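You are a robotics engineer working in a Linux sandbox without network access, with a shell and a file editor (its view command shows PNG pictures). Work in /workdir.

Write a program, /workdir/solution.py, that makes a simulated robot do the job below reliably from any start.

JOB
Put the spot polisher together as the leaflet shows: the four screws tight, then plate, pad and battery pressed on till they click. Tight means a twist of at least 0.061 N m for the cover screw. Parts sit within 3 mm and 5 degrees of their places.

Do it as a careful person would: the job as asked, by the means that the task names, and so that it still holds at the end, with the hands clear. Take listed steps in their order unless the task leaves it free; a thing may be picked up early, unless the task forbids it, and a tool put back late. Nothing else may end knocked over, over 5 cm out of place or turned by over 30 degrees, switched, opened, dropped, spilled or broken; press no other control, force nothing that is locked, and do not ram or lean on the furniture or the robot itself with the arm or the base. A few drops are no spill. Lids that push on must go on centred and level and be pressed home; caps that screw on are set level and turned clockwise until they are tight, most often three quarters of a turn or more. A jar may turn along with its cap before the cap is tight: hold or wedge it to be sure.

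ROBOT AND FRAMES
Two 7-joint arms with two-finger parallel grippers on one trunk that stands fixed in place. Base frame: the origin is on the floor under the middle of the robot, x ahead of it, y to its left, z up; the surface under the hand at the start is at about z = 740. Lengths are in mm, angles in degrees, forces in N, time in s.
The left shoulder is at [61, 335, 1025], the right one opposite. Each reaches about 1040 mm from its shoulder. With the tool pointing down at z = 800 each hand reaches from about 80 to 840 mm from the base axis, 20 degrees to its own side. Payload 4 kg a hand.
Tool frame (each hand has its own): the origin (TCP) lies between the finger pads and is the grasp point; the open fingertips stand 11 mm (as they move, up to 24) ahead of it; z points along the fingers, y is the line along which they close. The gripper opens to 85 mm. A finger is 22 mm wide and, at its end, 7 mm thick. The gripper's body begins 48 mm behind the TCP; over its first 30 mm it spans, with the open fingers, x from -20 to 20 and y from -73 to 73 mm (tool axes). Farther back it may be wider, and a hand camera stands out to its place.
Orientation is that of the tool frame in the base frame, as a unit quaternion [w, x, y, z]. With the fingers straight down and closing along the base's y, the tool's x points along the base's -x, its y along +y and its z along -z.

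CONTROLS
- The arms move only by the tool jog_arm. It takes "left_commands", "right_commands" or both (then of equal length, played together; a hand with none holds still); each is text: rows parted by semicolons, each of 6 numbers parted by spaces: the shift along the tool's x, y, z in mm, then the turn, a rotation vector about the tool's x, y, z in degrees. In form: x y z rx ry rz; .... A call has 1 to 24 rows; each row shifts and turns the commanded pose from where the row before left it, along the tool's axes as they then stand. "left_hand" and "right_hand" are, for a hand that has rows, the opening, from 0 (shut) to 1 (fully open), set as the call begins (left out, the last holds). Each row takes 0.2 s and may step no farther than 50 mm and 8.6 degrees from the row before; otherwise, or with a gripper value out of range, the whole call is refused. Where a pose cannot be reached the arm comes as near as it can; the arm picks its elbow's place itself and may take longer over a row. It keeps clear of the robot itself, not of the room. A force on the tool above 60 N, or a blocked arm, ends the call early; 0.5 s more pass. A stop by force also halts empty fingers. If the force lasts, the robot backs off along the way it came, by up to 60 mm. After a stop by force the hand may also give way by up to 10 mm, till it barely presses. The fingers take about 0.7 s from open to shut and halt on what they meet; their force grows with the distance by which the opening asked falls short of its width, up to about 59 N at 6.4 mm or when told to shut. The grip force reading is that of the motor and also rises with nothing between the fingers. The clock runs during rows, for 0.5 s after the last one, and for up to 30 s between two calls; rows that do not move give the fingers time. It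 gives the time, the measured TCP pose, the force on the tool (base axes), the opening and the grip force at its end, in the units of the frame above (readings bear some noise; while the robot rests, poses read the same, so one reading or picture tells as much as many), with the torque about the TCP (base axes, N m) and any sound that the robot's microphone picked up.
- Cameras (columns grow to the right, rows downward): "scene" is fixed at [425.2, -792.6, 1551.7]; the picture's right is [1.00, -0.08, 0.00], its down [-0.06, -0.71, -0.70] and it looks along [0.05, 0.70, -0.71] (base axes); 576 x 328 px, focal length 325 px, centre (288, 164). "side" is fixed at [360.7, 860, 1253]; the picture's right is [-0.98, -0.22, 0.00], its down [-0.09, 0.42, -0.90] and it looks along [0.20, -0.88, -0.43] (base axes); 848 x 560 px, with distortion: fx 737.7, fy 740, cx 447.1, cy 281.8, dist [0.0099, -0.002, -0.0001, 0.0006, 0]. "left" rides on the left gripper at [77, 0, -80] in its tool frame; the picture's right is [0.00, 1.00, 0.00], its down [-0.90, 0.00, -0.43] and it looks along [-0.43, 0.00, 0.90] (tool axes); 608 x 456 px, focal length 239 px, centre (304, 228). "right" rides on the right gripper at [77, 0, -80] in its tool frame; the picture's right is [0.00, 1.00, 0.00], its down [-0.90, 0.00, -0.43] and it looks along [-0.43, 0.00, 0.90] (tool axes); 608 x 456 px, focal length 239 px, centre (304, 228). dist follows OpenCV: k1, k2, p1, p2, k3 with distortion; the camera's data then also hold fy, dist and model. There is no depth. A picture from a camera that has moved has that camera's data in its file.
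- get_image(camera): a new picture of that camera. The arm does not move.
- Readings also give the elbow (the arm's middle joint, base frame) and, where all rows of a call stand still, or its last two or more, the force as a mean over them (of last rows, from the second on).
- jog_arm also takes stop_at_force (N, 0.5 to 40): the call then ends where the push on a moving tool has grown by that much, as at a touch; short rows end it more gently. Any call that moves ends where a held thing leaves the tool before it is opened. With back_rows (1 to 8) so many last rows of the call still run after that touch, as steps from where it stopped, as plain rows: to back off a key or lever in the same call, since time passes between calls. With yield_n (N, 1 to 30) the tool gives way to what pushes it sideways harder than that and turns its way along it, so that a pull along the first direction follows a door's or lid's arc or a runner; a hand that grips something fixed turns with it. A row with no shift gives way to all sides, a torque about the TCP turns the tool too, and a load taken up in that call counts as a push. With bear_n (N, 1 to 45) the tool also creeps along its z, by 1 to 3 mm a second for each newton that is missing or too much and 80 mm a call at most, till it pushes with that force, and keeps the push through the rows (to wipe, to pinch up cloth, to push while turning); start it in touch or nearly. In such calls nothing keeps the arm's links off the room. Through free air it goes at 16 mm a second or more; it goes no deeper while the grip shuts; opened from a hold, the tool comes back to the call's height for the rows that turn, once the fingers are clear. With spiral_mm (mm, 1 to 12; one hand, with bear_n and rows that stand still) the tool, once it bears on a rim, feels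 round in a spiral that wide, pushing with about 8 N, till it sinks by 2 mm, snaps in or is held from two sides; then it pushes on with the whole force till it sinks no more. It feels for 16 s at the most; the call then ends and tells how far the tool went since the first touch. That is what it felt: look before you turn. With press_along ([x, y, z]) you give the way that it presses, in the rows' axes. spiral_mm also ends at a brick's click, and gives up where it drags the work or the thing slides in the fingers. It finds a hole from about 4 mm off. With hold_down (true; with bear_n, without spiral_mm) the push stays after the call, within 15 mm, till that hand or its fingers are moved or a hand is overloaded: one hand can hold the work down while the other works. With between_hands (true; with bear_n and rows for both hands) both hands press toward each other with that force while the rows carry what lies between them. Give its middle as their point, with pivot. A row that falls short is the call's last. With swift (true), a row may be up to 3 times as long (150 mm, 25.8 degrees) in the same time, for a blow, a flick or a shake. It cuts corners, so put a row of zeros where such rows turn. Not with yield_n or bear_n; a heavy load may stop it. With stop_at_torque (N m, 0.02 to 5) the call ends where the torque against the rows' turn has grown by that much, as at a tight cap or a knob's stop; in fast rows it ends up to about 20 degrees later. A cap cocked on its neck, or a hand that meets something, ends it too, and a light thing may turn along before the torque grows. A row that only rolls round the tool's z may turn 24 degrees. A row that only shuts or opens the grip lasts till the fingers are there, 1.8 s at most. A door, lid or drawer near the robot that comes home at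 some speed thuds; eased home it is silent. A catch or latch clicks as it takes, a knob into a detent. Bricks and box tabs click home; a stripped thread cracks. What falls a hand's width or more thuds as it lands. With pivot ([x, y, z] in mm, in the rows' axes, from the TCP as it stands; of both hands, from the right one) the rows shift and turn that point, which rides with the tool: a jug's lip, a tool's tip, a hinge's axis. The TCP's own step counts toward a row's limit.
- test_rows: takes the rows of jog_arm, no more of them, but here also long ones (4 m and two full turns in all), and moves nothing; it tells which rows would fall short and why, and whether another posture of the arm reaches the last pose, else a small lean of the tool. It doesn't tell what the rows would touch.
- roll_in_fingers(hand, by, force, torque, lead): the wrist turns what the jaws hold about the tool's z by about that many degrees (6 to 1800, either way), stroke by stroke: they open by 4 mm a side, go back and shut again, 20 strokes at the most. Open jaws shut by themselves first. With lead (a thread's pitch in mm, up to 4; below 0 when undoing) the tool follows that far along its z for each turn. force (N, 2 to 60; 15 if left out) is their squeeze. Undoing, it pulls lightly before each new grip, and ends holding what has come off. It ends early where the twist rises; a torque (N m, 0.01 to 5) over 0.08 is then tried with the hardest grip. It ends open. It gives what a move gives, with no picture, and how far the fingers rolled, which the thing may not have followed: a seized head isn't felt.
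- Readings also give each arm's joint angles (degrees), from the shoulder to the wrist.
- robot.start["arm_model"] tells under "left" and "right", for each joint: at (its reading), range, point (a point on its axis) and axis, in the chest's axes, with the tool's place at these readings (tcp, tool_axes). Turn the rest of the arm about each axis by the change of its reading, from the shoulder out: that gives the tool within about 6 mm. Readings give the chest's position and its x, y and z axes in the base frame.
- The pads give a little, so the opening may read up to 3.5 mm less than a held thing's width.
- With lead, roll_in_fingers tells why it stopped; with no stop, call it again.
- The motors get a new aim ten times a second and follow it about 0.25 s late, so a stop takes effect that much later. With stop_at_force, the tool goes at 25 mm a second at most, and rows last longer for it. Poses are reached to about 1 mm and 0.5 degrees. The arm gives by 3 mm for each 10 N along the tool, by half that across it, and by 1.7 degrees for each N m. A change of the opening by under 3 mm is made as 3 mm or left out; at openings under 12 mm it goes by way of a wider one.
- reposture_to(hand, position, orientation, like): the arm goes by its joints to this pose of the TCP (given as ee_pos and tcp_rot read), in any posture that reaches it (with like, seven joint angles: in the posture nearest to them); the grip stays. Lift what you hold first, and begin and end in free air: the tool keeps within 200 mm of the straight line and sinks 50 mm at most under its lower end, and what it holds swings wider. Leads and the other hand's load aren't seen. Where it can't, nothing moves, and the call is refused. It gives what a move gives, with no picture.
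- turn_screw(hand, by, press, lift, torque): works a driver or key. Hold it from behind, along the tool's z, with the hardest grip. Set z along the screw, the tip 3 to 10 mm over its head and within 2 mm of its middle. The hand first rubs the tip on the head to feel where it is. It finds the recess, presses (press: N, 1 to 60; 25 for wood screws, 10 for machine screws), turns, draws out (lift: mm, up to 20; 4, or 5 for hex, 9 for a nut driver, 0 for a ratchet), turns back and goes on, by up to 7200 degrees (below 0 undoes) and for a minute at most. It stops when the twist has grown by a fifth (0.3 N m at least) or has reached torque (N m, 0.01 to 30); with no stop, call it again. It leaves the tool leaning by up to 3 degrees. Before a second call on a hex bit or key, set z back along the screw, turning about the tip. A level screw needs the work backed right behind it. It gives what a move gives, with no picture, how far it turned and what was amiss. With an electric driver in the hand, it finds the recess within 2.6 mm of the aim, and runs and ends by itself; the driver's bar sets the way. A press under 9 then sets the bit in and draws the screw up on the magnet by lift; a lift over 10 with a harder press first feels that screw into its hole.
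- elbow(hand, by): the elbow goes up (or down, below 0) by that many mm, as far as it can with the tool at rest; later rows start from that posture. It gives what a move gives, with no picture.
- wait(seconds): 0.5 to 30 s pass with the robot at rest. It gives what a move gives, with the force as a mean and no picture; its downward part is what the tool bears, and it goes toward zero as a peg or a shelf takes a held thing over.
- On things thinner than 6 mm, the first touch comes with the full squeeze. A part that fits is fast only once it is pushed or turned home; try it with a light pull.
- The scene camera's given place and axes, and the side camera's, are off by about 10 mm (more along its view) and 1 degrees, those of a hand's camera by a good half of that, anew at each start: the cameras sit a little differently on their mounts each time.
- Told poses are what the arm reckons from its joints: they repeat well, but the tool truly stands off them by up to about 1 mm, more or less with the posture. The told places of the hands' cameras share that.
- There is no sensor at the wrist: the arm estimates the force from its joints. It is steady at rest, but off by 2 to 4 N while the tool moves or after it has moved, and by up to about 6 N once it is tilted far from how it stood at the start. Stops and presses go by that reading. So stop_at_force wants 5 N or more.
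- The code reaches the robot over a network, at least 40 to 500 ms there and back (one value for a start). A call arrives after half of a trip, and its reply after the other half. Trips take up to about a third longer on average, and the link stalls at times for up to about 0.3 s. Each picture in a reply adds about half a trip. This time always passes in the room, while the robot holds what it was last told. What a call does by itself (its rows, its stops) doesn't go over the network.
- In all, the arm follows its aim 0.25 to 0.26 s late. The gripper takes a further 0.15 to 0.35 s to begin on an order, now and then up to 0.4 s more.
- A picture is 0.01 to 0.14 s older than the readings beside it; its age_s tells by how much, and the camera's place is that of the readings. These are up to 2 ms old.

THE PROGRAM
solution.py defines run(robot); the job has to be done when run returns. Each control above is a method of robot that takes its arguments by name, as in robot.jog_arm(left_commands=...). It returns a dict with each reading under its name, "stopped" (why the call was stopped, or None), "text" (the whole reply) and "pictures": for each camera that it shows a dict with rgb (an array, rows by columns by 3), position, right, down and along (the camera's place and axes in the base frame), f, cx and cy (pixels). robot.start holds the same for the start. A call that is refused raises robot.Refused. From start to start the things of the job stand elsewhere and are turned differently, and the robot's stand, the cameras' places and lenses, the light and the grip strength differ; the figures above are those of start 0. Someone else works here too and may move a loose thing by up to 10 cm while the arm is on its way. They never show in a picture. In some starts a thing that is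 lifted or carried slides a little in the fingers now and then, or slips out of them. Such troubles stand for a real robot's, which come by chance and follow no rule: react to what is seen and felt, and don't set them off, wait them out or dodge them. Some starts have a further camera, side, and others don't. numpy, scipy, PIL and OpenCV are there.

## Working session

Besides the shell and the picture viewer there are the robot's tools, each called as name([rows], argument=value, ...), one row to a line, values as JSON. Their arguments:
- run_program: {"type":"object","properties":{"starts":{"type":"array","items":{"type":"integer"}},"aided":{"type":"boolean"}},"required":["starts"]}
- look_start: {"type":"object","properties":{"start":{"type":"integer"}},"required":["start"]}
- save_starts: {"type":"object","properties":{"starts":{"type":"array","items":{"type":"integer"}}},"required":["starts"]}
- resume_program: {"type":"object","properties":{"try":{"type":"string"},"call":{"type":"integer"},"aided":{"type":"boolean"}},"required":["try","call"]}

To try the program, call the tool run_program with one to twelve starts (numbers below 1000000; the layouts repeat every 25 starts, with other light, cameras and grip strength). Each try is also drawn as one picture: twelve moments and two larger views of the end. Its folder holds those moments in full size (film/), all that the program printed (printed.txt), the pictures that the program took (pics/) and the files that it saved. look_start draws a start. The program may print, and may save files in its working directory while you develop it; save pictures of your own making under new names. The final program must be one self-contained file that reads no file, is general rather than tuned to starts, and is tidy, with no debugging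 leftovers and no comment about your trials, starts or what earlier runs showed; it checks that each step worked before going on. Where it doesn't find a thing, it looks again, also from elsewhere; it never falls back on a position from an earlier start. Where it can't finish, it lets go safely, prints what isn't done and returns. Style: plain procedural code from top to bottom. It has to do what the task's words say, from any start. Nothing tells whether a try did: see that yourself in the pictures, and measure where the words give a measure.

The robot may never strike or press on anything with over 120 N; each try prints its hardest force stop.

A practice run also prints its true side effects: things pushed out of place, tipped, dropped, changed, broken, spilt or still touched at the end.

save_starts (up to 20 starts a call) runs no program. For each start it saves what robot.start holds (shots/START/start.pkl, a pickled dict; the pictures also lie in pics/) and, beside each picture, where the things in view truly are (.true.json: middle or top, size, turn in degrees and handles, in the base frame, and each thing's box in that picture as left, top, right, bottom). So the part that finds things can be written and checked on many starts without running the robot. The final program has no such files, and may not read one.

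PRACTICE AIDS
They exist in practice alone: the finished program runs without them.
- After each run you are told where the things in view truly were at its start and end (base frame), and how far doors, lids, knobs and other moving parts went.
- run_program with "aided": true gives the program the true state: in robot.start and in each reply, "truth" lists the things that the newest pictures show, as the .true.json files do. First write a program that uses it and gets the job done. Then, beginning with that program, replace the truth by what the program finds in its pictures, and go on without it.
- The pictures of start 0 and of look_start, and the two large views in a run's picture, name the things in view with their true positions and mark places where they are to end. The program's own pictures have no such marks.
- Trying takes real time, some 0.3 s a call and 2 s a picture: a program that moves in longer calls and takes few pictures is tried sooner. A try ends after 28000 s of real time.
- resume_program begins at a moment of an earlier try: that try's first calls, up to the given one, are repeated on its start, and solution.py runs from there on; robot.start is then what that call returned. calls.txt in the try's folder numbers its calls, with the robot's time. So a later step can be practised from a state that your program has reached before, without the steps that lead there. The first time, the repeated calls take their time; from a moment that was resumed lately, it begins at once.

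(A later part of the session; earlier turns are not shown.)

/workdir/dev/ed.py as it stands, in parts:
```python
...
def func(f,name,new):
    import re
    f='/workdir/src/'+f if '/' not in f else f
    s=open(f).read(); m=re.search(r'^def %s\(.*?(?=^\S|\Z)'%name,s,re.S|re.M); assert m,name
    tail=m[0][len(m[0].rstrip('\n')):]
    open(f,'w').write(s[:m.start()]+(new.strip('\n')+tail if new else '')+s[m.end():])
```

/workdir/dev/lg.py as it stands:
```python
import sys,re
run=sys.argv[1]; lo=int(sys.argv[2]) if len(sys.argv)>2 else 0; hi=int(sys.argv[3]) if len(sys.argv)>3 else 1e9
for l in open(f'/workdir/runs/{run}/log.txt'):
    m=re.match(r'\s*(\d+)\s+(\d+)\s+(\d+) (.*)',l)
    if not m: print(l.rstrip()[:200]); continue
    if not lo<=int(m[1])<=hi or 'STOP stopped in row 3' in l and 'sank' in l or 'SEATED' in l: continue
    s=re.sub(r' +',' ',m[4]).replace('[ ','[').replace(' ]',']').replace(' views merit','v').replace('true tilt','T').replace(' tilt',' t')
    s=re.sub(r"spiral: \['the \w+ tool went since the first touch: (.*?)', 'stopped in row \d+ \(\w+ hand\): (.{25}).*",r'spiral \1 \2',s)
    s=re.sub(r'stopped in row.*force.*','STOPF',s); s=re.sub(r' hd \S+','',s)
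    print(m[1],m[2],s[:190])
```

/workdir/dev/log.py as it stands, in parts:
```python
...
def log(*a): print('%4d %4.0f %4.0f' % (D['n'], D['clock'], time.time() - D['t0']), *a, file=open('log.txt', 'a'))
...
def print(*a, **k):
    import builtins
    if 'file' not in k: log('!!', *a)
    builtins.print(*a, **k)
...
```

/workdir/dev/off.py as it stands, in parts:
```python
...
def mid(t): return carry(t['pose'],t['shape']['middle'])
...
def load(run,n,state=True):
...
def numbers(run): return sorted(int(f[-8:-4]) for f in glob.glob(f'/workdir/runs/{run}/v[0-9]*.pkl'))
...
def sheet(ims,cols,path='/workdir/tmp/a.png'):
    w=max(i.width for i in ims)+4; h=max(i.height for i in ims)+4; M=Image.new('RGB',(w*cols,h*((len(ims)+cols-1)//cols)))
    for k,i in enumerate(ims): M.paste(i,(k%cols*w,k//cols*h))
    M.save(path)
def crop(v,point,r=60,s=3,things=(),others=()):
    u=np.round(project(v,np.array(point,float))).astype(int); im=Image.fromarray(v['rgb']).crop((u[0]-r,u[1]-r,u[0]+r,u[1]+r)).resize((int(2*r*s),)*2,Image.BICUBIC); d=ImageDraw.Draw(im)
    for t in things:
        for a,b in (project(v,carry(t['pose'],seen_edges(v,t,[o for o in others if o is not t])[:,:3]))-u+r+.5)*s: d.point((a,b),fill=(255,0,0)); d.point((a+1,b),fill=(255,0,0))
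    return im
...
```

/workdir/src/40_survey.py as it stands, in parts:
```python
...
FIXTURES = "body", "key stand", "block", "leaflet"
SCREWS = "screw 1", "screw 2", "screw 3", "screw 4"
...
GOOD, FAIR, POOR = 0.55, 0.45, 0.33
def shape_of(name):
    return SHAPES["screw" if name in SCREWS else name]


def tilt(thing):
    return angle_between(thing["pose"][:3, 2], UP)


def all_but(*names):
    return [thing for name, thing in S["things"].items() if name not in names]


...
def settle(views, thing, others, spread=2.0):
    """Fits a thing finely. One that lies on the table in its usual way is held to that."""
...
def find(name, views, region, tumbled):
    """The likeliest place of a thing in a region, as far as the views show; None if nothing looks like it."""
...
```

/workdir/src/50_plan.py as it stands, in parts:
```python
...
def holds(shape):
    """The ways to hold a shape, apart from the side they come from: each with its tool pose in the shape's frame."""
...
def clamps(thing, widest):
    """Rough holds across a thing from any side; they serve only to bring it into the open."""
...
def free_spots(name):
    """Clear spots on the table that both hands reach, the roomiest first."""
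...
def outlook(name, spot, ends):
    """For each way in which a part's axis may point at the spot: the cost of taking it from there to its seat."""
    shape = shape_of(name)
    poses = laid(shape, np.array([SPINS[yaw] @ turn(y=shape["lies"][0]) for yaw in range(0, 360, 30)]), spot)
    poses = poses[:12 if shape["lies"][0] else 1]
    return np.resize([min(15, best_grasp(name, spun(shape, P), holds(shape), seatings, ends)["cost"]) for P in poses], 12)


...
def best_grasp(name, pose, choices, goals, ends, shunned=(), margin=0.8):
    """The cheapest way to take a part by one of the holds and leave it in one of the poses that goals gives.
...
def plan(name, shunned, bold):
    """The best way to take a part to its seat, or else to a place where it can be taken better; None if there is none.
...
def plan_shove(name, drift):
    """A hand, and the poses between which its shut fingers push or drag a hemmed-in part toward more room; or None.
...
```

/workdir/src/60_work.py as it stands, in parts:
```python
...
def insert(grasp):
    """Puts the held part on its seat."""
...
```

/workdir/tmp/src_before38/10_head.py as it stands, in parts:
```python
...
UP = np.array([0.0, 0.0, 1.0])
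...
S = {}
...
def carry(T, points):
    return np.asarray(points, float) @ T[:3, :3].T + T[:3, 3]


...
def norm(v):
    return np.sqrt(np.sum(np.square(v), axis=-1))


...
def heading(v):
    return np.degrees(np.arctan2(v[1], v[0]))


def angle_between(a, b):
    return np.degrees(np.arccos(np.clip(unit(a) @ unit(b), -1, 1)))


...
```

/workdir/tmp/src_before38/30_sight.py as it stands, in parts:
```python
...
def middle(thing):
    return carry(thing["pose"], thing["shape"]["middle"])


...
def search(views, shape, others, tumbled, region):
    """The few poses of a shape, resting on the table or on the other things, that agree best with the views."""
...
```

```bash
cd /workdir; for s in 125 127 129 132; do echo == $s; grep "!!\|STOP \|REPOS\|REACH\|Traceback\|heard\|shoved\|STAGE\|CLAMP" runs/040_start$s/log.txt | cut -c1-150; done
```

```text
== 125
  82  217  524 !! the spindle does not go onto its seat; trying again
 178  409  918   plan right STAGE w8 pitch-80 lean4 x0.0 d3.0 o28/20 c11.5 [459.8 154.3 743.3] 26s
 234  562 1219   shoved right [ 662.1 -326.3  766.3] [ 662.1 -371.3  766.3] [ 662.4 -371.4  796.6]
 253  598 1310   plan right STAGE w8 pitch-100 lean16 x8.5 d3.0 o20/20 c13.6 [ 449.8 -144.3  743.3] 21s
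 336  762 1701 !! the screw 3 does not go onto its seat; trying again
 726 1631 3951       STOP stopped in row 4 (right hand): the held thing left the tool; the commanded pose is now the measured one
 892 1954 4543       heard snap
 916 2004 4617       STOP stopped in row 11 (right hand): the held thing left the tool; the commanded pose is now the measured one
 916 2004 4617 !! the pad slipped out; trying again
 958 2090 4764       heard snap
 992 2146 4859       heard snap
1008 2168 4894 !! The spot polisher is assembled.
== 127
   6   17   27       REPOSTURE left None
 148  325  699   plan right STAGE w8 pitch-110 lean26 x8.5 d3.0 o28/20 c14.0 [ 450.  -174.3  745. ] 24s
 169  391  856   plan left STAGE w5 pitch-90 lean7 x-22.5 d3.0 o25/17 c14.1 [ 450.  -174.3  745. ] 35s
 176  439  937 !! the fingers did not close on the screw 2 as they should; trying again
 221  550 1171   shoved right [ 693.5 -310.   768.8] [ 693.5 -355.   768.8] [ 693.5 -355.   798.9]
 237  603 1282   shoved right [ 658.4 -302.2  765.9] [ 697.4 -324.7  765.9] [ 697.8 -324.7  795.7]
 253  629 1349   plan right STAGE w8 pitch80 lean4 x5.0 d3.0 o28/20 c12.6 [445.7  40.2 743.3] 24s
 552 1334 3158       STOP stopped in row 4 (right hand): the held thing left the tool; the commanded pose is now the measured one
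 712 1660 4028       STOP stopped in row 4 (right hand): the held thing left the tool; the commanded pose is now the measured one
 734 1701 4117       STOP stopped in row 4 (right hand): the held thing left the tool; the commanded pose is now the measured one
 749 1725 4163       STOP stopped in row 3 (right hand): the held thing left the tool; the commanded pose is now the measured one
 756 1736 4186       STOP stopped in row 7 (right hand): the held thing left the tool; the commanded pose is now the measured one
 766 1755 4226       STOP stopped in row 7 (right hand): the held thing left the tool; the commanded pose is now the measured one
 782 1780 4282       STOP stopped in row 5 (right hand): the held thing left the tool; the commanded pose is now the measured one
 784 1783 4287 !! Stopped: the work on the screw 4 does not check out. Not done: tighten screw 4, mount blue bearing, mount spacer, mount counterweigh
== 129
  39  126  319 !! the red bearing is no longer where it was; trying again
 122  319  652       STOP stopped in row 3 (right hand): it sank and bears again, or is held from two sides; the commanded pose is now the measured on
 146  400  811   shoved right [ 641.3 -334.2  766.3] [ 653.  -290.8  766.3] [ 652.9 -290.8  796.2]
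 224  562 1170 !! there is no way to get at the screw 1; trying again
 232  608 1291 !! there is no way to get at the screw 1; trying again
 241  660 1422 !! there is no way to get at the screw 1; trying again
 249  706 1541 !! there is no way to get at the screw 1; trying again
 257  753 1678 !! there is no way to get at the screw 1; trying again
 266  805 1811 !! there is no way to get at the screw 1; trying again
 274  851 1957 !! there is no way to get at the screw 1; trying again
 283  898 2087 !! there is no way to get at the screw 1; trying again
 290  940 2202 !! there is no way to get at the screw 1; trying again
 298  987 2323 !! there is no way to get at the screw 1; trying again
 307 1034 2426 !! there is no way to get at the screw 1; trying again
 314 1077 2546 !! there is no way to get at the screw 1; trying again
 322 1123 2681 !! there is no way to get at the screw 1; trying again
 322 1123 2681 !! Stopped: the work on the screw 1 does not check out. Not done: mount screw 1, mount screw 2, mount screw 3, mount screw 4, run down 
== 132
 118  282  626   plan right STAGE w8 pitch60 lean24 x5.0 d2.0 o20/20 c14.5 [459.8 174.3 743.2] 24s
 121  314  664 !! the screw 1 is no longer where it was; trying again
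 139  345  755   plan right CLAMP w13 pitch-84 lean0 x-12.5 d2.9 o33/25 c18.2 [450.8 -83.7 743.2] 23s
 146  384  804 !! the fingers did not close on the screw 1 as they should; trying again
 155  399  862   plan right STAGE w8 pitch90 lean6 x0.0 d2.0 o14/20 c14.9 [459.8 174.3 743.2] 28s
 267  686 1469   plan left STAGE w8 pitch-80 lean4 x-5.0 d3.0 o28/20 c12.5 [445.7   9.8 743.2] 26s
 770 1895 4444       heard snap
 810 1972 4581       heard snap
 845 2042 4697       heard snap
 861 2073 4743 !! The spot polisher is assembled.
```

```bash
cd /workdir && python3 dev/lg.py 040_start127 530 790 | grep -v "seen\|hold slid\|took\|press aim" | cut -c1-170; awk '$1>=704 && $1<=760' runs/040_start127/jogs.txt | cut -c1-235
```

```text
552 1334  STOP stopped in row 4 (right hand): the held thing left the tool; the commanded pose is now the measured one
554 1336  twirled 19 of 20 grips (43.3, 44.6) [-109.0]
561 1352  thread left -0.61 [552.9 113.2 802.4] t 0.0 yaw -90.0 | err [-0.1 0.2 0.4] T 0 yaw -135.0
561 1352 == tighten screw 1
585 1401  twirled 6 of 6 grips (43.3, 44.1) [147.0]
607 1446  wrung [144.0]
607 1446 == tighten screw 2
628 1489  twirled 6 of 6 grips (43.5, 44.2) [-22.0]
652 1537  wrung [-26.0]
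652 1537 == tighten screw 3
672 1580  twirled 6 of 6 grips (43.1, 44.1) [-145.0]
696 1628  wrung [-148.0]
696 1628 == tighten screw 4
706 1651  twirled 1 of 6 grips (43.3, 43.3) [-135.0]
712 1660  STOP stopped in row 4 (right hand): the held thing left the tool; the commanded pose is now the measured one
714 1663  twirled 0 of 5 grips [] [-136.0]
721 1673  twirled 0 of 5 grips [] [-138.0]
734 1701  STOP stopped in row 4 (right hand): the held thing left the tool; the commanded pose is now the measured one
736 1704  twirled 3 of 5 grips (42.8, 43.6) [-138.0]
743 1716  twirled 0 of 2 grips [] [-139.0]
749 1725  STOP stopped in row 3 (right hand): the held thing left the tool; the commanded pose is now the measured one
751 1728  twirled 0 of 2 grips [] [-140.0]
756 1736  STOP stopped in row 7 (right hand): the held thing left the tool; the commanded pose is now the measured one
758 1739  twirled 0 of 2 grips [] [-140.0]
766 1755  STOP stopped in row 7 (right hand): the held thing left the tool; the commanded pose is now the measured one
768 1758  twirled 1 of 2 grips (43.7, 43.7) [-140.0]
776 1771  twirled 0 of 1 grips [] [-140.0]
782 1780  STOP stopped in row 5 (right hand): the held thing left the tool; the commanded pose is now the measured one
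784 1783  twirled 0 of 1 grips [] [-141.0]
784 1783 !! Stopped: the work on the screw 4 does not check out. Not done: tighten screw 4, mount blue bearing, mount spacer, mount counterweight, mount shroud, mount pla
704 right 7 [  2.2 -12.3   0.    0.    0.  120. ] {'swift': True, 'right_hand': 0.0} aim0 [554.5 107.5 834.4] -> [547.5 116.4 836.9] F [-0.3, -1.7, 2.8] w 0.0 35.3 J [ 49.  59.  18.  50. -16.  73. -50.] 
705 right 1 [0. 0. 0. 0. 0. 0.] {'right_hand': 0.15294117647058825} aim0 [547.1 114.8 834.4] -> [547.5 115.3 835.4] F [0.8, -1.1, -0.6] w 12.9 0.0 J [ 48.  59.  18.  49. -16.  73. -50.] 
706 right 5 [  0.   0. -35.   0.   0.   0.] {} aim0 [547.1 114.8 834.4] -> [547.  114.8 869.9] F [0.6, -1.5, -1.0] w 12.9 0.1 J [ 48.  58.  18.  47. -15.  78. -50.] 
707 right 1 [  0.    0.  -31.1   0.    0.    0. ] {} aim0 [547.1 114.8 869.7] -> [547.2 114.5 900.5] F [0.4, -2.3, -0.7] w 12.9 0.1 J [ 48.  56.  18.  43. -15.  82. -51.] 
708 right 12 [  0.4   5.7  41.3   0.    0.  -60. ] {'right_hand': 0.16470588235294117} aim0 [547.1 114.8 900.8] -> [548.9 109.1 859.3] F [-0.3, -2.5, 0.8] w 12.9 0.1 J [44. 57.  5. 49. -5. 74.  6.] 
710 right 4 [-0.5 -0.3 25.  -0.3 -0.2 -0.3] {'stop_at_force': 9.0} aim0 [549.2 109.1 859.5] -> [549.1 109.4 833.9] F [1.0, -2.5, 0.3] w 12.9 0.0 J [44. 58.  5. 50. -4. 72.  6.] 
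711 right 3 [  1.1   6.2   0.    0.    0.  -60. ] {'swift': True} aim0 [548.7 109.  834.4] -> [554.9 107.2 834.7] F [-0.9, -2.4, 0.5] w 12.9 0.1 J [ 30.  63. -35.  48.  32.  76.  49.] 
712 right 7 [  2.2 -12.3   0.    0.    0.  120. ] {'swift': True, 'right_hand': 0.0} aim0 [554.5 107.5 834.4] -> [550.2 108.6 837. ] F [-0.2, -3.1, 1.7] w 0.0 35.5 J [42. 58.  1. 50. -1. 72. 11.] stopped in row 4 (right hand): the held
713 right 1 [0. 0. 0. 0. 0. 0.] {'right_hand': 0.15294117647058825} aim0 [550.2 108.6 837. ] -> [550.2 108.6 836.9] F [-0.7, -3.2, 1.2] w 12.9 0.0 J [42. 58.  1. 50. -1. 72. 11.] 
714 right 5 [  0.   0. -35.   0.   0.   0.] {} aim0 [550.2 108.6 837. ] -> [550.5 108.4 871.5] F [0.6, -0.5, 1.3] w 12.9 0.0 J [42. 57.  1. 47. -1. 76. 11.] 
715 right 5 [-0.6 -1.6 12.3 -0.1 -0.   7.1] {'right_hand': 0.16470588235294117} aim0 [550.3 108.5 871.8] -> [548.8 108.9 859.2] F [1.0, -0.6, 1.6] w 12.9 0.0 J [43. 57.  2. 48. -2. 75.  5.] 
717 right 4 [-0.1 -0.4 25.2  0.   0.   0. ] {'stop_at_force': 9.0} aim0 [549.  108.8 859.6] -> [548.8 108.8 834.6] F [2.0, -1.7, 1.8] w 12.9 0.1 J [43. 58.  2. 50. -2. 71.  5.] 
718 right 3 [  1.1   6.2   0.    0.    0.  -60. ] {'swift': True} aim0 [548.7 109.  834.4] -> [554.7 107.2 834.9] F [-0.9, -2.3, 0.6] w 12.9 0.1 J [ 29.  64. -38.  48.  35.  77.  48.] 
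719 right 7 [  2.2 -12.3   0.    0.    0.  120. ] {'swift': True, 'right_hand': 0.0} aim0 [554.5 107.5 834.4] -> [546.7 116.7 837.6] F [1.9, -2.7, 2.8] w 0.0 35.1 J [ 57.  63.  44.  50. -39.  78. -40.] 
720 right 1 [0. 0. 0. 0. 0. 0.] {'right_hand': 0.15294117647058825} aim0 [547.1 114.8 834.4] -> [547.4 114.7 834.7] F [0.1, -2.7, 0.4] w 12.9 0.0 J [ 57.  63.  44.  50. -39.  78. -39.] 
721 right 5 [  0.   0. -35.   0.   0.   0.] {} aim0 [547.1 114.8 834.4] -> [547.2 115.2 870. ] F [-1.5, -2.8, -1.8] w 12.9 0.0 J [ 57.  61.  44.  47. -38.  82. -40.] 
722 right 1 [  0.    0.  -31.1   0.    0.    0. ] {} aim0 [547.1 115.  869.7] -> [547.1 114.  900.6] F [-1.4, -3.3, 0.9] w 12.9 0.1 J [ 56.  59.  44.  44. -36.  86. -42.] 
723 right 12 [  0.3   5.9  41.3   0.    0.  -60. ] {'right_hand': 0.16470588235294117} aim0 [547.1 115.  900.8] -> [548.8 109.2 860. ] F [-1.4, -2.8, -0.2] w 12.9 0.1 J [ 53.  59.  33.  49. -28.  78.  16.] 
725 right 4 [-0.2 -0.1 25.2  0.   0.   0. ] {'stop_at_force': 9.0} aim0 [548.9 109.1 859.6] -> [548.2 109.6 834.2] F [-1.2, -1.3, 1.5] w 12.9 0.2 J [ 54.  61.  34.  51. -30.  75.  18.] 
726 right 3 [  1.1   6.2   0.    0.    0.  -60. ] {'swift': True} aim0 [548.7 109.  834.4] -> [555.3 107.5 834.1] F [-1.1, -3.7, -0.1] w 12.9 0.1 J [39. 60. -7. 48.  6. 72. 61.] 
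727 right 7 [  2.2 -12.3   0.    0.    0.  120. ] {'swift': True, 'right_hand': 0.0} aim0 [554.5 107.5 834.4] -> [547.7 114.1 834.5] F [1.1, -6.4, 1.3] w 8.2 43.6 J [ 60.  66.  55.  50. -49.  82. -35.] 
728 right 7 [   2.2   12.3    0.     0.     0.  -120. ] {'swift': True, 'right_hand': 0.15294117647058825} aim0 [547.1 114.8 834.4] -> [553.8 108.5 834.2] F [1.0, -2.8, -1.6] w 12.9 0.0 J [ 32.  62. -26.  48.  24.  74.  53.] 
729 right 1 [-1.2  0.3 -0.2  0.   0.   0. ] {} aim0 [553.8 108.5 834.2] -> [554.2 107.3 834. ] F [0.2, -2.7, -1.8] w 12.9 0.1 J [ 32.  62. -26.  49.  24.  74.  53.] 
730 right 7 [  2.2 -12.3   0.    0.    0.  120. ] {'swift': True, 'right_hand': 0.0} aim0 [554.5 107.5 834.4] -> [547.2 114.3 834.6] F [-0.4, -5.4, -0.2] w 8.2 43.6 J [ 60.  66.  55.  50. -49.  82. -36.] 
731 right 7 [   2.2   12.3    0.     0.     0.  -120. ] {'swift': True, 'right_hand': 0.15294117647058825} aim0 [547.1 114.8 834.4] -> [555.5 107.2 834.5] F [-0.4, -1.6, 0.1] w 12.9 0.0 J [ 32.  62. -26.  48.  24.  74.  53.] 
732 right 7 [  2.2 -12.3   0.    0.    0.  120. ] {'swift': True, 'right_hand': 0.0} aim0 [554.5 107.5 834.4] -> [548.  114.  835.4] F [-1.1, -7.1, 2.3] w 8.2 42.8 J [ 60.  66.  55.  51. -49.  82. -36.] 
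733 right 7 [   2.2   12.3    0.     0.     0.  -120. ] {'swift': True, 'right_hand': 0.15294117647058825} aim0 [547.1 114.8 834.4] -> [555.  107.2 834.7] F [-0.7, -1.0, -0.4] w 12.9 0.0 J [ 32.  62. -27.  48.  25.  74.  52.] 
734 right 7 [  2.2 -12.3   0.    0.    0.  120. ] {'swift': True, 'right_hand': 0.0} aim0 [554.5 107.5 834.4] -> [551.1 107.8 837.3] F [-0.5, -1.0, 0.7] w 0.0 35.6 J [44. 58.  7. 50. -6. 72. 18.] stopped in row 4 (right hand): the held
735 right 1 [0. 0. 0. 0. 0. 0.] {'right_hand': 0.15294117647058825} aim0 [551.1 107.8 837.3] -> [551.1 107.8 837.1] F [-0.7, -1.4, 0.3] w 12.9 0.0 J [44. 58.  7. 50. -6. 72. 18.] 
736 right 5 [  0.   0. -35.   0.   0.   0.] {} aim0 [551.1 107.8 837.3] -> [551.  107.8 872.6] F [-1.5, -1.1, -1.7] w 12.9 0.1 J [44. 57.  6. 47. -6. 77. 17.] 
737 right 6 [-0.5 -2.6 13.   0.1  0.  11.1] {'right_hand': 0.16470588235294117} aim0 [551.1 107.8 872.5] -> [548.8 109.3 859.5] F [-1.3, -1.6, 0.3] w 12.9 0.1 J [45. 57.  8. 48. -7. 75.  7.] 
739 right 4 [-0.1  0.2 25.3  0.   0.   0. ] {'stop_at_force': 9.0} aim0 [548.5 109.2 859.7] -> [549.  108.2 835.3] F [-0.3, -0.3, 0.5] w 12.9 0.1 J [45. 58.  8. 50. -7. 72.  7.] 
740 right 3 [  1.1   6.2   0.    0.    0.  -60. ] {'swift': True} aim0 [548.7 109.  834.4] -> [556.1 106.9 834.9] F [-0.5, -2.4, -1.0] w 12.9 0.1 J [ 31.  63. -33.  48.  30.  76.  51.] 
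741 right 7 [  2.2 -12.3   0.    0.    0.  120. ] {'swift': True, 'right_hand': 0.0} aim0 [554.5 107.5 834.4] -> [547.8 116.4 837.3] F [-1.2, -2.2, 4.2] w 0.0 33.6 J [ 59.  64.  50.  50. -44.  80. -37.] 
742 right 1 [0. 0. 0. 0. 0. 0.] {'right_hand': 0.15294117647058825} aim0 [547.1 114.8 834.4] -> [547.6 115.  834.6] F [-0.8, -2.1, -0.6] w 12.9 0.0 J [ 59.  64.  49.  50. -44.  80. -37.] 
743 right 5 [  0.   0. -35.   0.   0.   0.] {} aim0 [547.1 114.8 834.4] -> [547.7 114.3 870. ] F [-0.2, -2.0, -0.9] w 12.9 0.0 J [ 58.  62.  50.  48. -43.  84. -38.] 
744 right 1 [  0.   0. -31.   0.   0.   0.] {} aim0 [547.4 114.5 869.7] -> [547.9 114.5 901.1] F [-0.8, -2.0, -0.3] w 12.9 0.1 J [ 57.  60.  49.  44. -42.  88. -40.] 
745 right 12 [  0.2   5.4  41.3   0.    0.  -60. ] {'right_hand': 0.16470588235294117} aim0 [547.4 114.5 900.8] -> [549.3 109.2 859.7] F [0.5, -1.6, 0.8] w 12.9 0.0 J [ 56.  60.  40.  49. -35.  80.  19.] 
747 right 3 [-0.8 -0.2 25.   0.   0.   0. ] {'stop_at_force': 9.0} aim0 [549.3 109.5 859.4] -> [548.7 109.1 834.7] F [-0.7, -1.1, 2.3] w 12.9 0.1 J [ 56.  62.  40.  51. -35.  77.  20.] 
748 right 3 [  1.1   6.2   0.    0.    0.  -60. ] {'swift': True} aim0 [548.7 109.  834.4] -> [555.  107.1 834.7] F [-0.6, -2.7, -0.4] w 12.9 0.0 J [41. 59. -1. 49.  1. 72. 64.] 
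749 right 7 [  2.2 -12.3   0.    0.    0.  120. ] {'swift': True, 'right_hand': 0.0} aim0 [554.5 107.5 834.4] -> [551.8 108.  837.3] F [1.8, -2.5, 0.6] w 0.0 35.1 J [ 50.  59.  24.  50. -21.  73.  38.] stopped in row 3 (right hand): th
750 right 1 [0. 0. 0. 0. 0. 0.] {'right_hand': 0.15294117647058825} aim0 [551.8 108.  837.3] -> [551.8 108.  837.1] F [1.9, -2.9, -0.6] w 12.9 0.1 J [ 50.  59.  24.  50. -21.  73.  38.] 
751 right 5 [  0.   0. -35.   0.   0.   0.] {} aim0 [551.8 108.  837.3] -> [551.  107.6 872.1] F [-0.7, -3.2, -2.5] w 12.9 0.0 J [ 50.  57.  24.  48. -20.  78.  37.] 
752 right 7 [-0.2 -2.9 12.7  0.1 -0.2 24.1] {'right_hand': 0.16470588235294117} aim0 [551.3 107.8 872.2] -> [549.7 109.1 859.8] F [-0.5, -3.4, -1.1] w 12.9 0.0 J [ 52.  58.  28.  49. -24.  77.  14.] 
754 right 4 [-0.7 -0.5 25.3  0.   0.   0. ] {'stop_at_force': 9.0} aim0 [549.5 109.2 859.7] -> [547.9 108.4 834.3] F [-0.5, -1.5, 0.6] w 12.9 0.0 J [ 52.  60.  27.  51. -24.  74.  15.] 
755 right 3 [  1.1   6.2   0.    0.    0.  -60. ] {'swift': True} aim0 [548.7 109.  834.4] -> [554.  107.9 833.9] F [-1.3, -3.4, 1.0] w 12.9 0.2 J [ 37.  60. -13.  49.  12.  72.  58.] 
756 right 7 [  2.2 -12.3   0.    0.    0.  120. ] {'swift': True, 'right_hand': 0.0} aim0 [554.5 107.5 834.4] -> [546.6 115.8 837. ] F [-0.2, -3.0, 1.4] w 0.0 33.9 J [ 61.  66.  58.  50. -51.  83. -35.] stopped in row 7 (right hand): t
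757 right 1 [0. 0. 0. 0. 0. 0.] {'right_hand': 0.15294117647058825} aim0 [546.6 115.8 837. ] -> [546.5 115.7 836.9] F [0.0, -2.5, 0.4] w 12.9 0.1 J [ 61.  66.  58.  50. -51.  83. -35.] 
758 right 5 [  0.   0. -35.   0.   0.   0.] {} aim0 [546.6 115.8 837. ] -> [546.7 115.3 872.5] F [1.2, -1.0, -1.4] w 12.9 0.0 J [ 60.  64.  58.  47. -49.  87. -37.] 
759 right 1 [  0.1   0.1 -28.5   0.    0.    0. ] {} aim0 [546.6 115.6 872.3] -> [547.  115.4 899.8] F [0.7, -3.1, -1.8] w 12.9 0.0 J [ 59.  62.  58.  44. -48.  90. -38.] 
760 right 12 [  0.7   6.5  41.4   0.3  -0.1 -60.4] {'right_hand': 0.16470588235294117} aim0 [546.6 115.6 900.8] -> [548.7 109.4 859.2] F [-1.9, -3.2, 0.4] w 12.9 0.0 J [ 58.  62.  50.  50. -43.  82.  23.] 
```

```bash
cd /workdir && python3 dev/lg.py 040_start129 126 250 | cut -c1-200
```

```text
131 340  seen cover 3v 0.63 [580.5 40.1 813.6] t 0.1 yaw -0.4 | err [0.5 0.1 -0.4] T 0 yaw -90.0 2s
131 340 == mount screw 1
140 362  seen screw 1 3v 0.69 [638.4 -307.4 744.6] t 84.0 yaw -95.4 | err [-0.6 -0.4 1.6] T 84 yaw 0.0 2s
140 362  no plan
146 400  shoved right [641.3 -334.2 766.3] [653. -290.8 766.3] [652.9 -290.8 796.2]
155 415  seen screw 1 3v 0.45 [635.8 -286.6 745.] t 84.0 yaw -82.0 | err [3.8 0.4 2.] T 83 yaw 166.0 3s
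181 469 stock table 740.4 H [580.1 40. 740.4] missing [] 0.46 4s
189 489  seen screw 1 3v 0.44 [633.3 -286.8 744.8] t 84.0 yaw -88.1 | err [1.3 0.2 1.8] T 83 yaw 166.0 2s
197 505 stock table 740.4 H [580.1 40. 740.4] missing [] 0.59 1s
206 521  seen screw 1 3v 0.44 [632.9 -286.9 744.6] t 84.0 yaw -82.7 | err [0.9 0.1 1.6] T 83 yaw 166.0 3s
216 543 stock table 740.4 H [580.1 40. 740.4] missing [] 0.47 2s
224 562  seen screw 1 3v 0.57 [632.9 -287. 744.6] t 84.0 yaw -76.7 | err [0.9 -0. 1.6] T 83 yaw 166.0 1s
224 562  no plan
224 562  no plan
224 562 !! there is no way to get at the screw 1; trying again
232 608  seen screw 1 3v 0.63 [632.8 -287.1 744.6] t 84.0 yaw 98.6 | err [0.8 -0.1 1.6] T 83 yaw 166.0 1s
232 608  no plan
232 608  no plan
232 608 !! there is no way to get at the screw 1; trying again
241 660  seen screw 1 3v 0.61 [632.9 -287. 744.6] t 84.0 yaw 99.5 | err [0.9 0. 1.6] T 83 yaw 166.0 1s
241 660  no plan
241 660  no plan
241 660 !! there is no way to get at the screw 1; trying again
249 706  seen screw 1 3v 0.62 [632.9 -287.1 744.6] t 84.0 yaw 98.8 | err [0.9 -0.1 1.6] T 83 yaw 166.0 1s
249 706  no plan
249 706  no plan
249 706 !! there is no way to get at the screw 1; trying again
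```

```bash
cd /workdir && cat > tmp/tw.py <<'E'
import glob,re,os
for run in sorted(glob.glob('runs/0[234]*')):
    if not os.path.exists(run+'/log.txt') or run[5:8]<'024': continue
    out=[]; cur=None
    for l in open(run+'/log.txt'):
        m=re.search(r' == (run_down|tighten) screw (\d)',l)
        if m: out.append('|%s%s'%(m[1][0],m[2]))
        m=re.search(r'twirled (\d+) of (\d+)',l)
        if m: out.append('%s/%s'%(m[1],m[2]) if m[1]!=m[2] else '+')
    if out: print(run[5:],' '.join(out).replace(' +','+').replace(' |','|'))
E
python3 tmp/tw.py | cut -c1-200; awk '$1>=562 && $1<=703' runs/040_start127/jogs.txt | grep "swift': True, 'right_hand': 0.0\|swift': True, 'left_hand': 0.0" | sed 's/\[.*aim0/aim0/' | cut -c1-150
```

```text
024_start12 |t1++|t2++|t3 19/20+|t4++
024_start14 |t1++|t2++|t3++|t4++
024_start22 |t1 19/20+|t2++|t3++|t4 19/20+
025_start21 |r4 0/20|t1+|t2+|t3+|t4 0/6 0/6 0/6 0/6 0/6 0/6 0/6 0/6 0/6 0/6
026_start21 |r1+|r2+|r3+|r4+|t1+|t2+|t3+|t4 4/6+
037_start130 |r1 18/20|r2+|r3+|r4+|t1+|t2+|t3+|t4+
037_start134 |r1+|r2+|r3+|r4+|t1+|t2+|t3 0/6 0/6+|t4+
037_start137 |r1+|r2+|r3 18/20|r4+|t1+|t2+|t3+|t4+
040_start125 |r1+|r2+|r3+|r4+|t1+|t2+|t3+|t4 0/6+
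040_start127 |r1+|r2+|r3+|r4 19/20|t1+|t2+|t3+|t4 1/6 0/5 0/5 3/5 0/2 0/2 0/2 1/2 0/1 0/1
040_start132 |r1+|r2+|r3+|r4+|t1+|t2+|t3+|t4+
567 left 7 aim0 [547.1 165.7 834.4] -> [554.  172.5 834.8] F [-2.0, 1.4, 2.7] w 8.2 43.8 J [14. 41. -7. 88.  5. 51. 84.] 
570 left 7 aim0 [547.1 165.7 834.4] -> [554.3 173.6 834.6] F [-1.2, 1.0, 2.2] w 8.2 44.1 J [13. 42. -7. 88.  5. 52. 84.] 
573 left 7 aim0 [547.1 165.7 834.4] -> [554.  173.2 834.9] F [-0.9, -0.1, 2.3] w 8.2 44.0 J [13. 41. -7. 88.  5. 51. 84.] 
576 left 7 aim0 [547.1 165.7 834.4] -> [554.2 173.5 834.9] F [0.1, 1.1, 2.1] w 8.2 44.0 J [13. 41. -7. 88.  6. 51. 83.] 
579 left 7 aim0 [547.1 165.7 834.4] -> [554.  172.8 834.8] F [0.5, 2.5, 0.0] w 8.2 43.4 J [13. 42. -7. 88.  6. 52. 83.] 
582 left 7 aim0 [547.1 165.7 834.4] -> [554.1 173.4 834.9] F [0.2, 0.6, 1.7] w 8.2 43.3 J [13. 42. -8. 88.  7. 52. 82.] 
613 left 7 aim0 [605.3 173.  834.4] -> [613.2 165.4 834.3] F [4.1, 0.3, -0.9] w 8.2 44.2 J [22. 47. 10. 75. -8. 58.  4.] 
615 left 7 aim0 [605.3 173.  834.4] -> [612.1 165.3 834.6] F [0.3, -0.6, 0.0] w 8.2 43.5 J [  2.  51. -29.  74.  26.  62. -19.] 
617 left 7 aim0 [605.3 173.  834.4] -> [612.5 165.5 835.1] F [1.7, 1.6, -0.1] w 8.2 43.9 J [  2.  51. -29.  74.  26.  62. -19.] 
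619 left 7 aim0 [605.3 173.  834.4] -> [611.8 165.5 834.8] F [1.9, -0.6, 0.3] w 8.2 43.8 J [  2.  51. -30.  74.  26.  62. -19.] 
621 left 7 aim0 [605.3 173.  834.4] -> [611.8 165.5 834.7] F [1.5, 1.0, 0.8] w 8.2 44.1 J [  2.  51. -30.  74.  26.  62. -19.] 
624 left 7 aim0 [605.3 173.  834.4] -> [613.4 165.  834.5] F [0.7, 1.7, 2.5] w 8.2 44.0 J [  2.  51. -30.  74.  27.  62. -19.] 
658 left 7 aim0 [612.4 115.  834.4] -> [605.7 109.  834.9] F [2.4, 2.2, 2.0] w 7.5 43.6 J [ 11.  51. -22.  70.  20.  62.  70.] 
660 left 7 aim0 [612.4 115.  834.4] -> [605.8 109.5 835. ] F [3.6, 2.9, 1.9] w 7.5 43.1 J [ 11.  51. -22.  71.  19.  61.  70.] 
663 left 7 aim0 [612.4 115.  834.4] -> [605.3 108.2 834.9] F [1.9, 2.1, -0.3] w 7.5 44.1 J [ 11.  51. -22.  71.  20.  62.  70.] 
665 left 7 aim0 [612.4 115.  834.4] -> [605.6 108.8 835.2] F [4.7, 1.5, 1.4] w 8.2 44.1 J [ 11.  51. -22.  70.  20.  62.  70.] 
667 left 7 aim0 [612.4 115.  834.4] -> [605.8 109.7 835. ] F [4.3, 2.7, 0.1] w 8.2 43.6 J [ 11.  51. -22.  70.  20.  62.  70.] 
669 left 7 aim0 [612.4 115.  834.4] -> [605.8 110.  835.2] F [5.4, 2.9, 0.3] w 8.2 43.5 J [ 11.  51. -22.  71.  20.  62.  70.] 
702 right 7 aim0 [554.5 107.5 834.4] -> [547.2 114.  834.7] F [-1.4, -3.3, 2.5] w 8.2 43.3 J [ 48.  59.  18.  49. -16.  73. -50.] 
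```

```bash
cd /workdir && cat > tmp/v127.py <<'E'
exec(open('dev/off.py').read())
run='040_start127'; N=numbers(run); print([n for n in N if 540<n<790])
ims=[]
for n in [n for n in N if 553<n<562][:3]+[n for n in N if 696<n<730][:3]:
    v=load(run,n); x=S['things']['screw 4']; print(n,S['offset'][v['hand']],v['hand'],mid(x),mid(S['things']['cover']))
    ims.append(crop(v,carry(x['pose'],[0,0,20]),r=50,s=4,things=[x,S['things']['cover']],others=[]))
sheet(ims,3)
E
python3 tmp/v127.py
```

```text
[557, 559, 561, 564, 588, 610, 631, 655, 675, 699, 709, 716, 724, 738, 746, 753, 761, 771, 779]
557 [-0.53  0.15  0.21] left [552.79 113.32 807.96] [579.79 140.32 814.11]
559 [-0.4  -0.07  0.3 ] left [552.79 113.32 807.96] [579.79 140.32 814.11]
561 [-0.1   0.49  0.32] left [552.79 113.32 807.96] [579.79 140.32 814.11]
699 [-0.78  0.08 -0.58] right [552.9  113.24 802.35] [579.79 140.32 814.11]
709 [-0.43  0.1  -0.47] right [552.9  113.24 802.35] [579.79 140.32 814.11]
716 [-0.19 -0.04 -0.14] right [552.9  113.24 802.35] [579.79 140.32 814.11]
```

View /workdir/tmp/a.png

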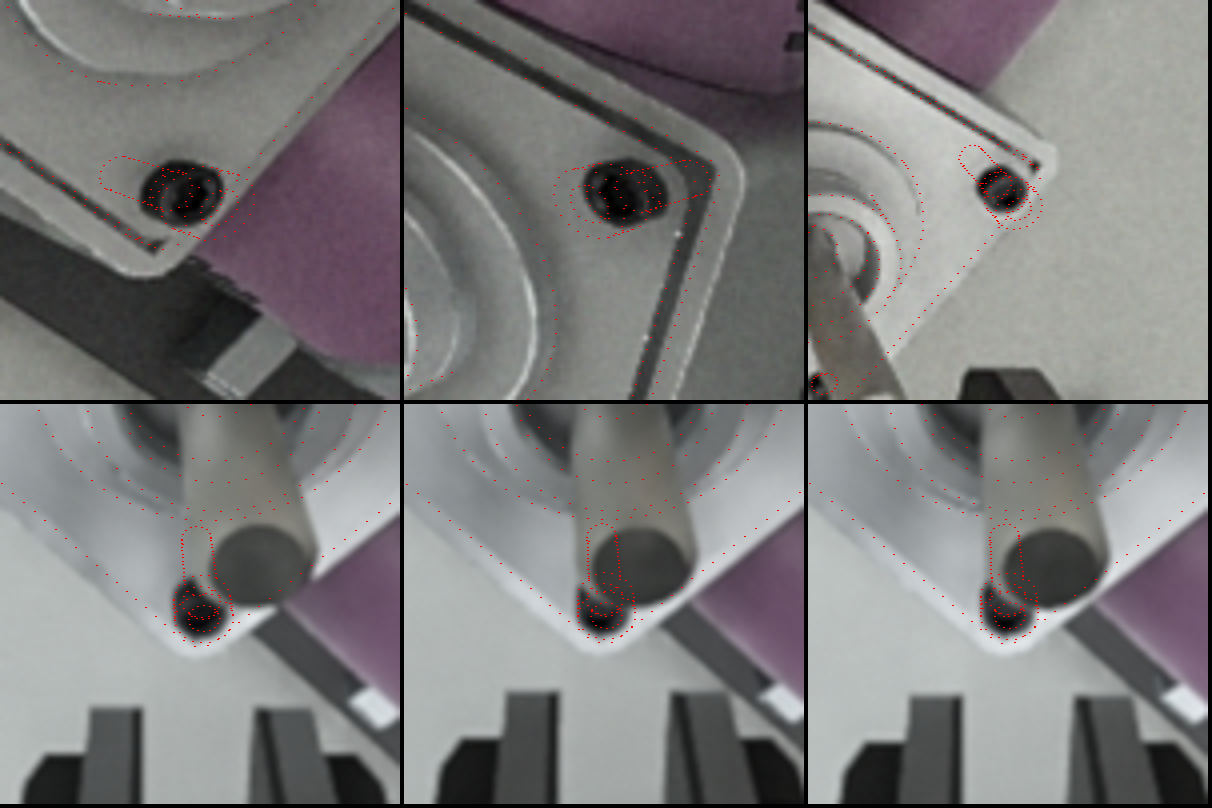

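```bash
cd /workdir && cat > tmp/v129.py <<'E'
exec(open('dev/off.py').read())
run='040_start129'; N=numbers(run)
ims=[]
for n in [n for n in N if n<=140][-3:]+[n for n in N if n<=232][-3:]:
    v=load(run,n); x=S['things']['screw 1']; print(n,v['hand'],mid(x),heading(x['pose'][:3,2]))
    ims.append(crop(v,[635,-295,745],r=100,s=2,things=[x,S['things']['plate']],others=[]))
sheet(ims,3)
for k,t in S['things'].items(): print(k,mid(t))
E
python3 tmp/v129.py
```

```text
134 right [ 639.44 -307.17  743.8 ] -96.6193323976182
137 right [ 639.44 -307.17  743.8 ] -96.6193323976182
140 right [ 639.44 -307.17  743.8 ] -96.6193323976182
226 right [ 632.08 -286.87  743.8 ] -80.64140495493152
229 right [ 632.08 -286.87  743.8 ] -80.64140495493152
232 right [ 632.08 -286.87  743.8 ] -80.64140495493152
body [580.22 -67.01 773.44]
key stand [ 580.02 -349.94  795.33]
block [ 710.1  -309.99  751.31]
leaflet [929.38 -50.1  875.69]
pad [674.65  23.25 751.28]
shroud [749.36 165.6  761.29]
battery [ 368.6  -295.64  769.81]
plate [ 623.17 -245.94  756.02]
counterweight [ 748.5  -133.7   746.25]
blue bearing [470.62  94.74 747.17]
spacer [669.64 277.8  744.82]
screw 2 [ 777.97 -348.53  743.95]
screw 3 [453.1  -30.63 743.8 ]
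screw 4 [ 810.77 -149.08  743.55]
red bearing [580.13  39.99 788.34]
spindle [580.13  39.99 824.94]
cover [580.13  39.99 814.09]
screw 1 [ 632.08 -286.87  743.8 ]
```

View /workdir/tmp/a.png

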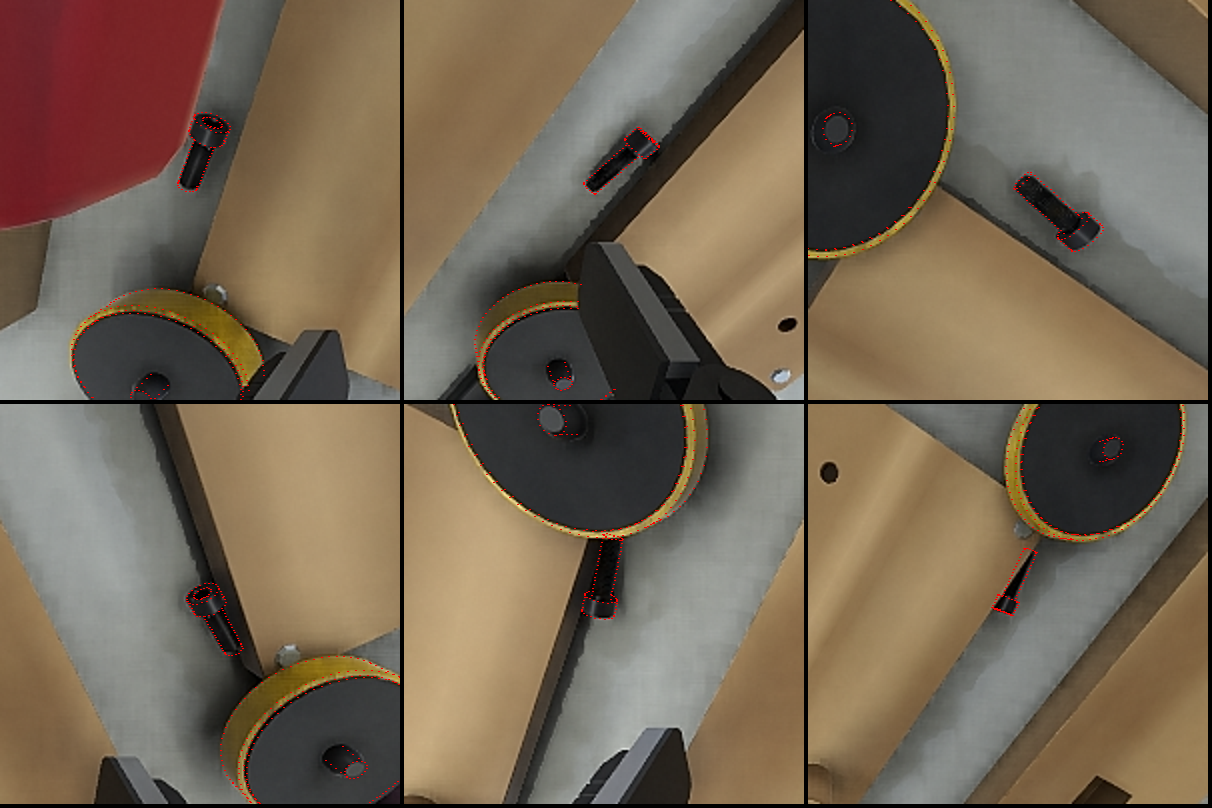

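```bash
cd /workdir && cat > tmp/p129.py <<'E'
exec(open('dev/off.py').read())
run='040_start129'
for n in 142,243:
  for drop in (False,True):
    v=load(run,[m for m in numbers(run) if m>=n][0]); name='screw 1'
    if drop: del S['things']['plate']
    t=time.time(); g=plan(name,[],False); p=plan_shove(name,np.zeros(3))
    print(n,drop,mid(S['things'][name]),g and (g['cost'],g['final'],'rough' in g), p and (p[0],p[1][:3,3],p[2][:3,3],heading(p[1][:3,0]),angle_between(p[1][:3,2],-UP)),round(time.time()-t))
E
python3 tmp/p129.py; grep -h "shoved" runs/0[234]*/log.txt | wc -l; for r in $(grep -l shoved runs/0[234]*/log.txt); do echo $r $(grep -c shoved $r) $(grep -c "no way" $r); done
```

```text
142 False [ 639.25 -307.25  743.79] None ('right', array([ 641.34, -334.24,  766.27]), array([ 652.99, -290.77,  766.27]), np.float64(74.99999999999999), np.float64(6.0000010902657985)) 22
142 True [ 639.25 -307.25  743.79] None ('right', array([ 641.34, -334.24,  766.27]), array([ 652.99, -290.77,  766.27]), np.float64(74.99999999999999), np.float64(6.0000010902657985)) 21
243 False [ 632.06 -286.81  743.76] None None 31
243 True [ 632.06 -286.81  743.76] None ('right', array([ 638.71, -294.31,  769.03]), array([ 650.35, -250.84,  769.03]), np.float64(74.99999999999999), np.float64(6.0000010902657985)) 24
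30
runs/021_start9/log.txt 3 0
runs/024_start22/log.txt 3 0
runs/026_start21/log.txt 2 0
runs/027_start103/log.txt 2 0
runs/027_start106/log.txt 1 1
runs/027_start108/log.txt 1 0
runs/027_start110/log.txt 1 0
runs/029_start102/log.txt 1 0
runs/029_start113/log.txt 1 13
runs/029_start115/log.txt 1 0
runs/030_start113/log.txt 3 0
runs/030_start121/log.txt 2 0
runs/037_start134/log.txt 5 0
runs/040_start125/log.txt 1 0
runs/040_start127/log.txt 2 0
runs/040_start129/log.txt 1 13
```

```bash
cd /workdir && python3 - <<'E'
import sys; sys.path.insert(0,'dev'); from ed import *
func('src/45_ways.py','notice_newcomers','''def neighbours(name, reach):
    """The loose things within some reach of a part, the nearest first."""
    place = middle(S["things"][name])
    near = {other: norm(middle(thing) - place) for other, thing in S["things"].items()
            if other not in (name, *FIXTURES) and not thing.get("placed")}
    return sorted((other for other in near if near[other] < reach), key=near.get)


def notice_newcomers(name, views):
    """Follows the loose things that have been moved up to a part since they were last seen."""
    for other in neighbours(name, 200):
        own = settle(views, dict(S["things"][other]), all_but(other))["merit"]
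        found = find(other, views, (middle(S["things"][name])[:2], np.full(2, 85.0)), False) if own < FAIR else None
        if found and found["merit"] > max(GOOD, own + 0.2):
            S["things"][other] = found
''')
func('src/50_plan.py','plan','''def plan_aside(name, ends, shunned, bold):
    """The best way to take a part to a clear spot, where it can be taken better."""
    thing, shape = S["things"][name], shape_of(name)
    spots = [(spot, outlook(name, spot, ends) + 0.3 * k) for k, spot in enumerate(free_spots(name))]
    choices = holds(shape) + clamps(thing, np.inf if bold else 1.6 * np.median(shape["size"]))
    return dict(best_grasp(name, choices, functools.partial(stagings, spots=spots), {}, shunned, bold), final=False)


def plan(name, shunned, bold):
    """The best way to take a part to its seat, or else to a clear spot; None if there is none.

    A bold plan lets the fingers graze what is beside the part, and may take a long part by its ends."""
    thing, ends = S["things"][name], {}
    grasp = dict(best_grasp(name, holds(thing["shape"]), seatings, ends, shunned, bold), final=True)
    if name in SCREWS and tilt(thing) > 6 and middle(thing)[2] > S["table"] + 30:
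        grasp["cost"] += 20  # a screw that was taken from a perch sits askew in the fingers
    if grasp["cost"] > 10:
        aside = plan_aside(name, ends, shunned, bold)
        grasp = aside if aside["cost"] - 2 < grasp["cost"] else grasp
    return grasp if np.isfinite(grasp["cost"]) else None
''')
E
grep -n "spun\|best_grasp" src/*.py dev/log.py | cut -c1-190
```

```text
src/50_plan.py:133:    return np.resize([min(15, best_grasp(name, spun(shape, P), holds(shape), seatings, ends)["cost"]) for P in poses], 12)
src/50_plan.py:158:def spun(shape, pose):
src/50_plan.py:163:def best_grasp(name, pose, choices, goals, ends, shunned=(), margin=0.8):
src/50_plan.py:194:    return dict(best_grasp(name, choices, functools.partial(stagings, spots=spots), {}, shunned, bold), final=False)
src/50_plan.py:202:    grasp = dict(best_grasp(name, holds(thing["shape"]), seatings, ends, shunned, bold), final=True)
```

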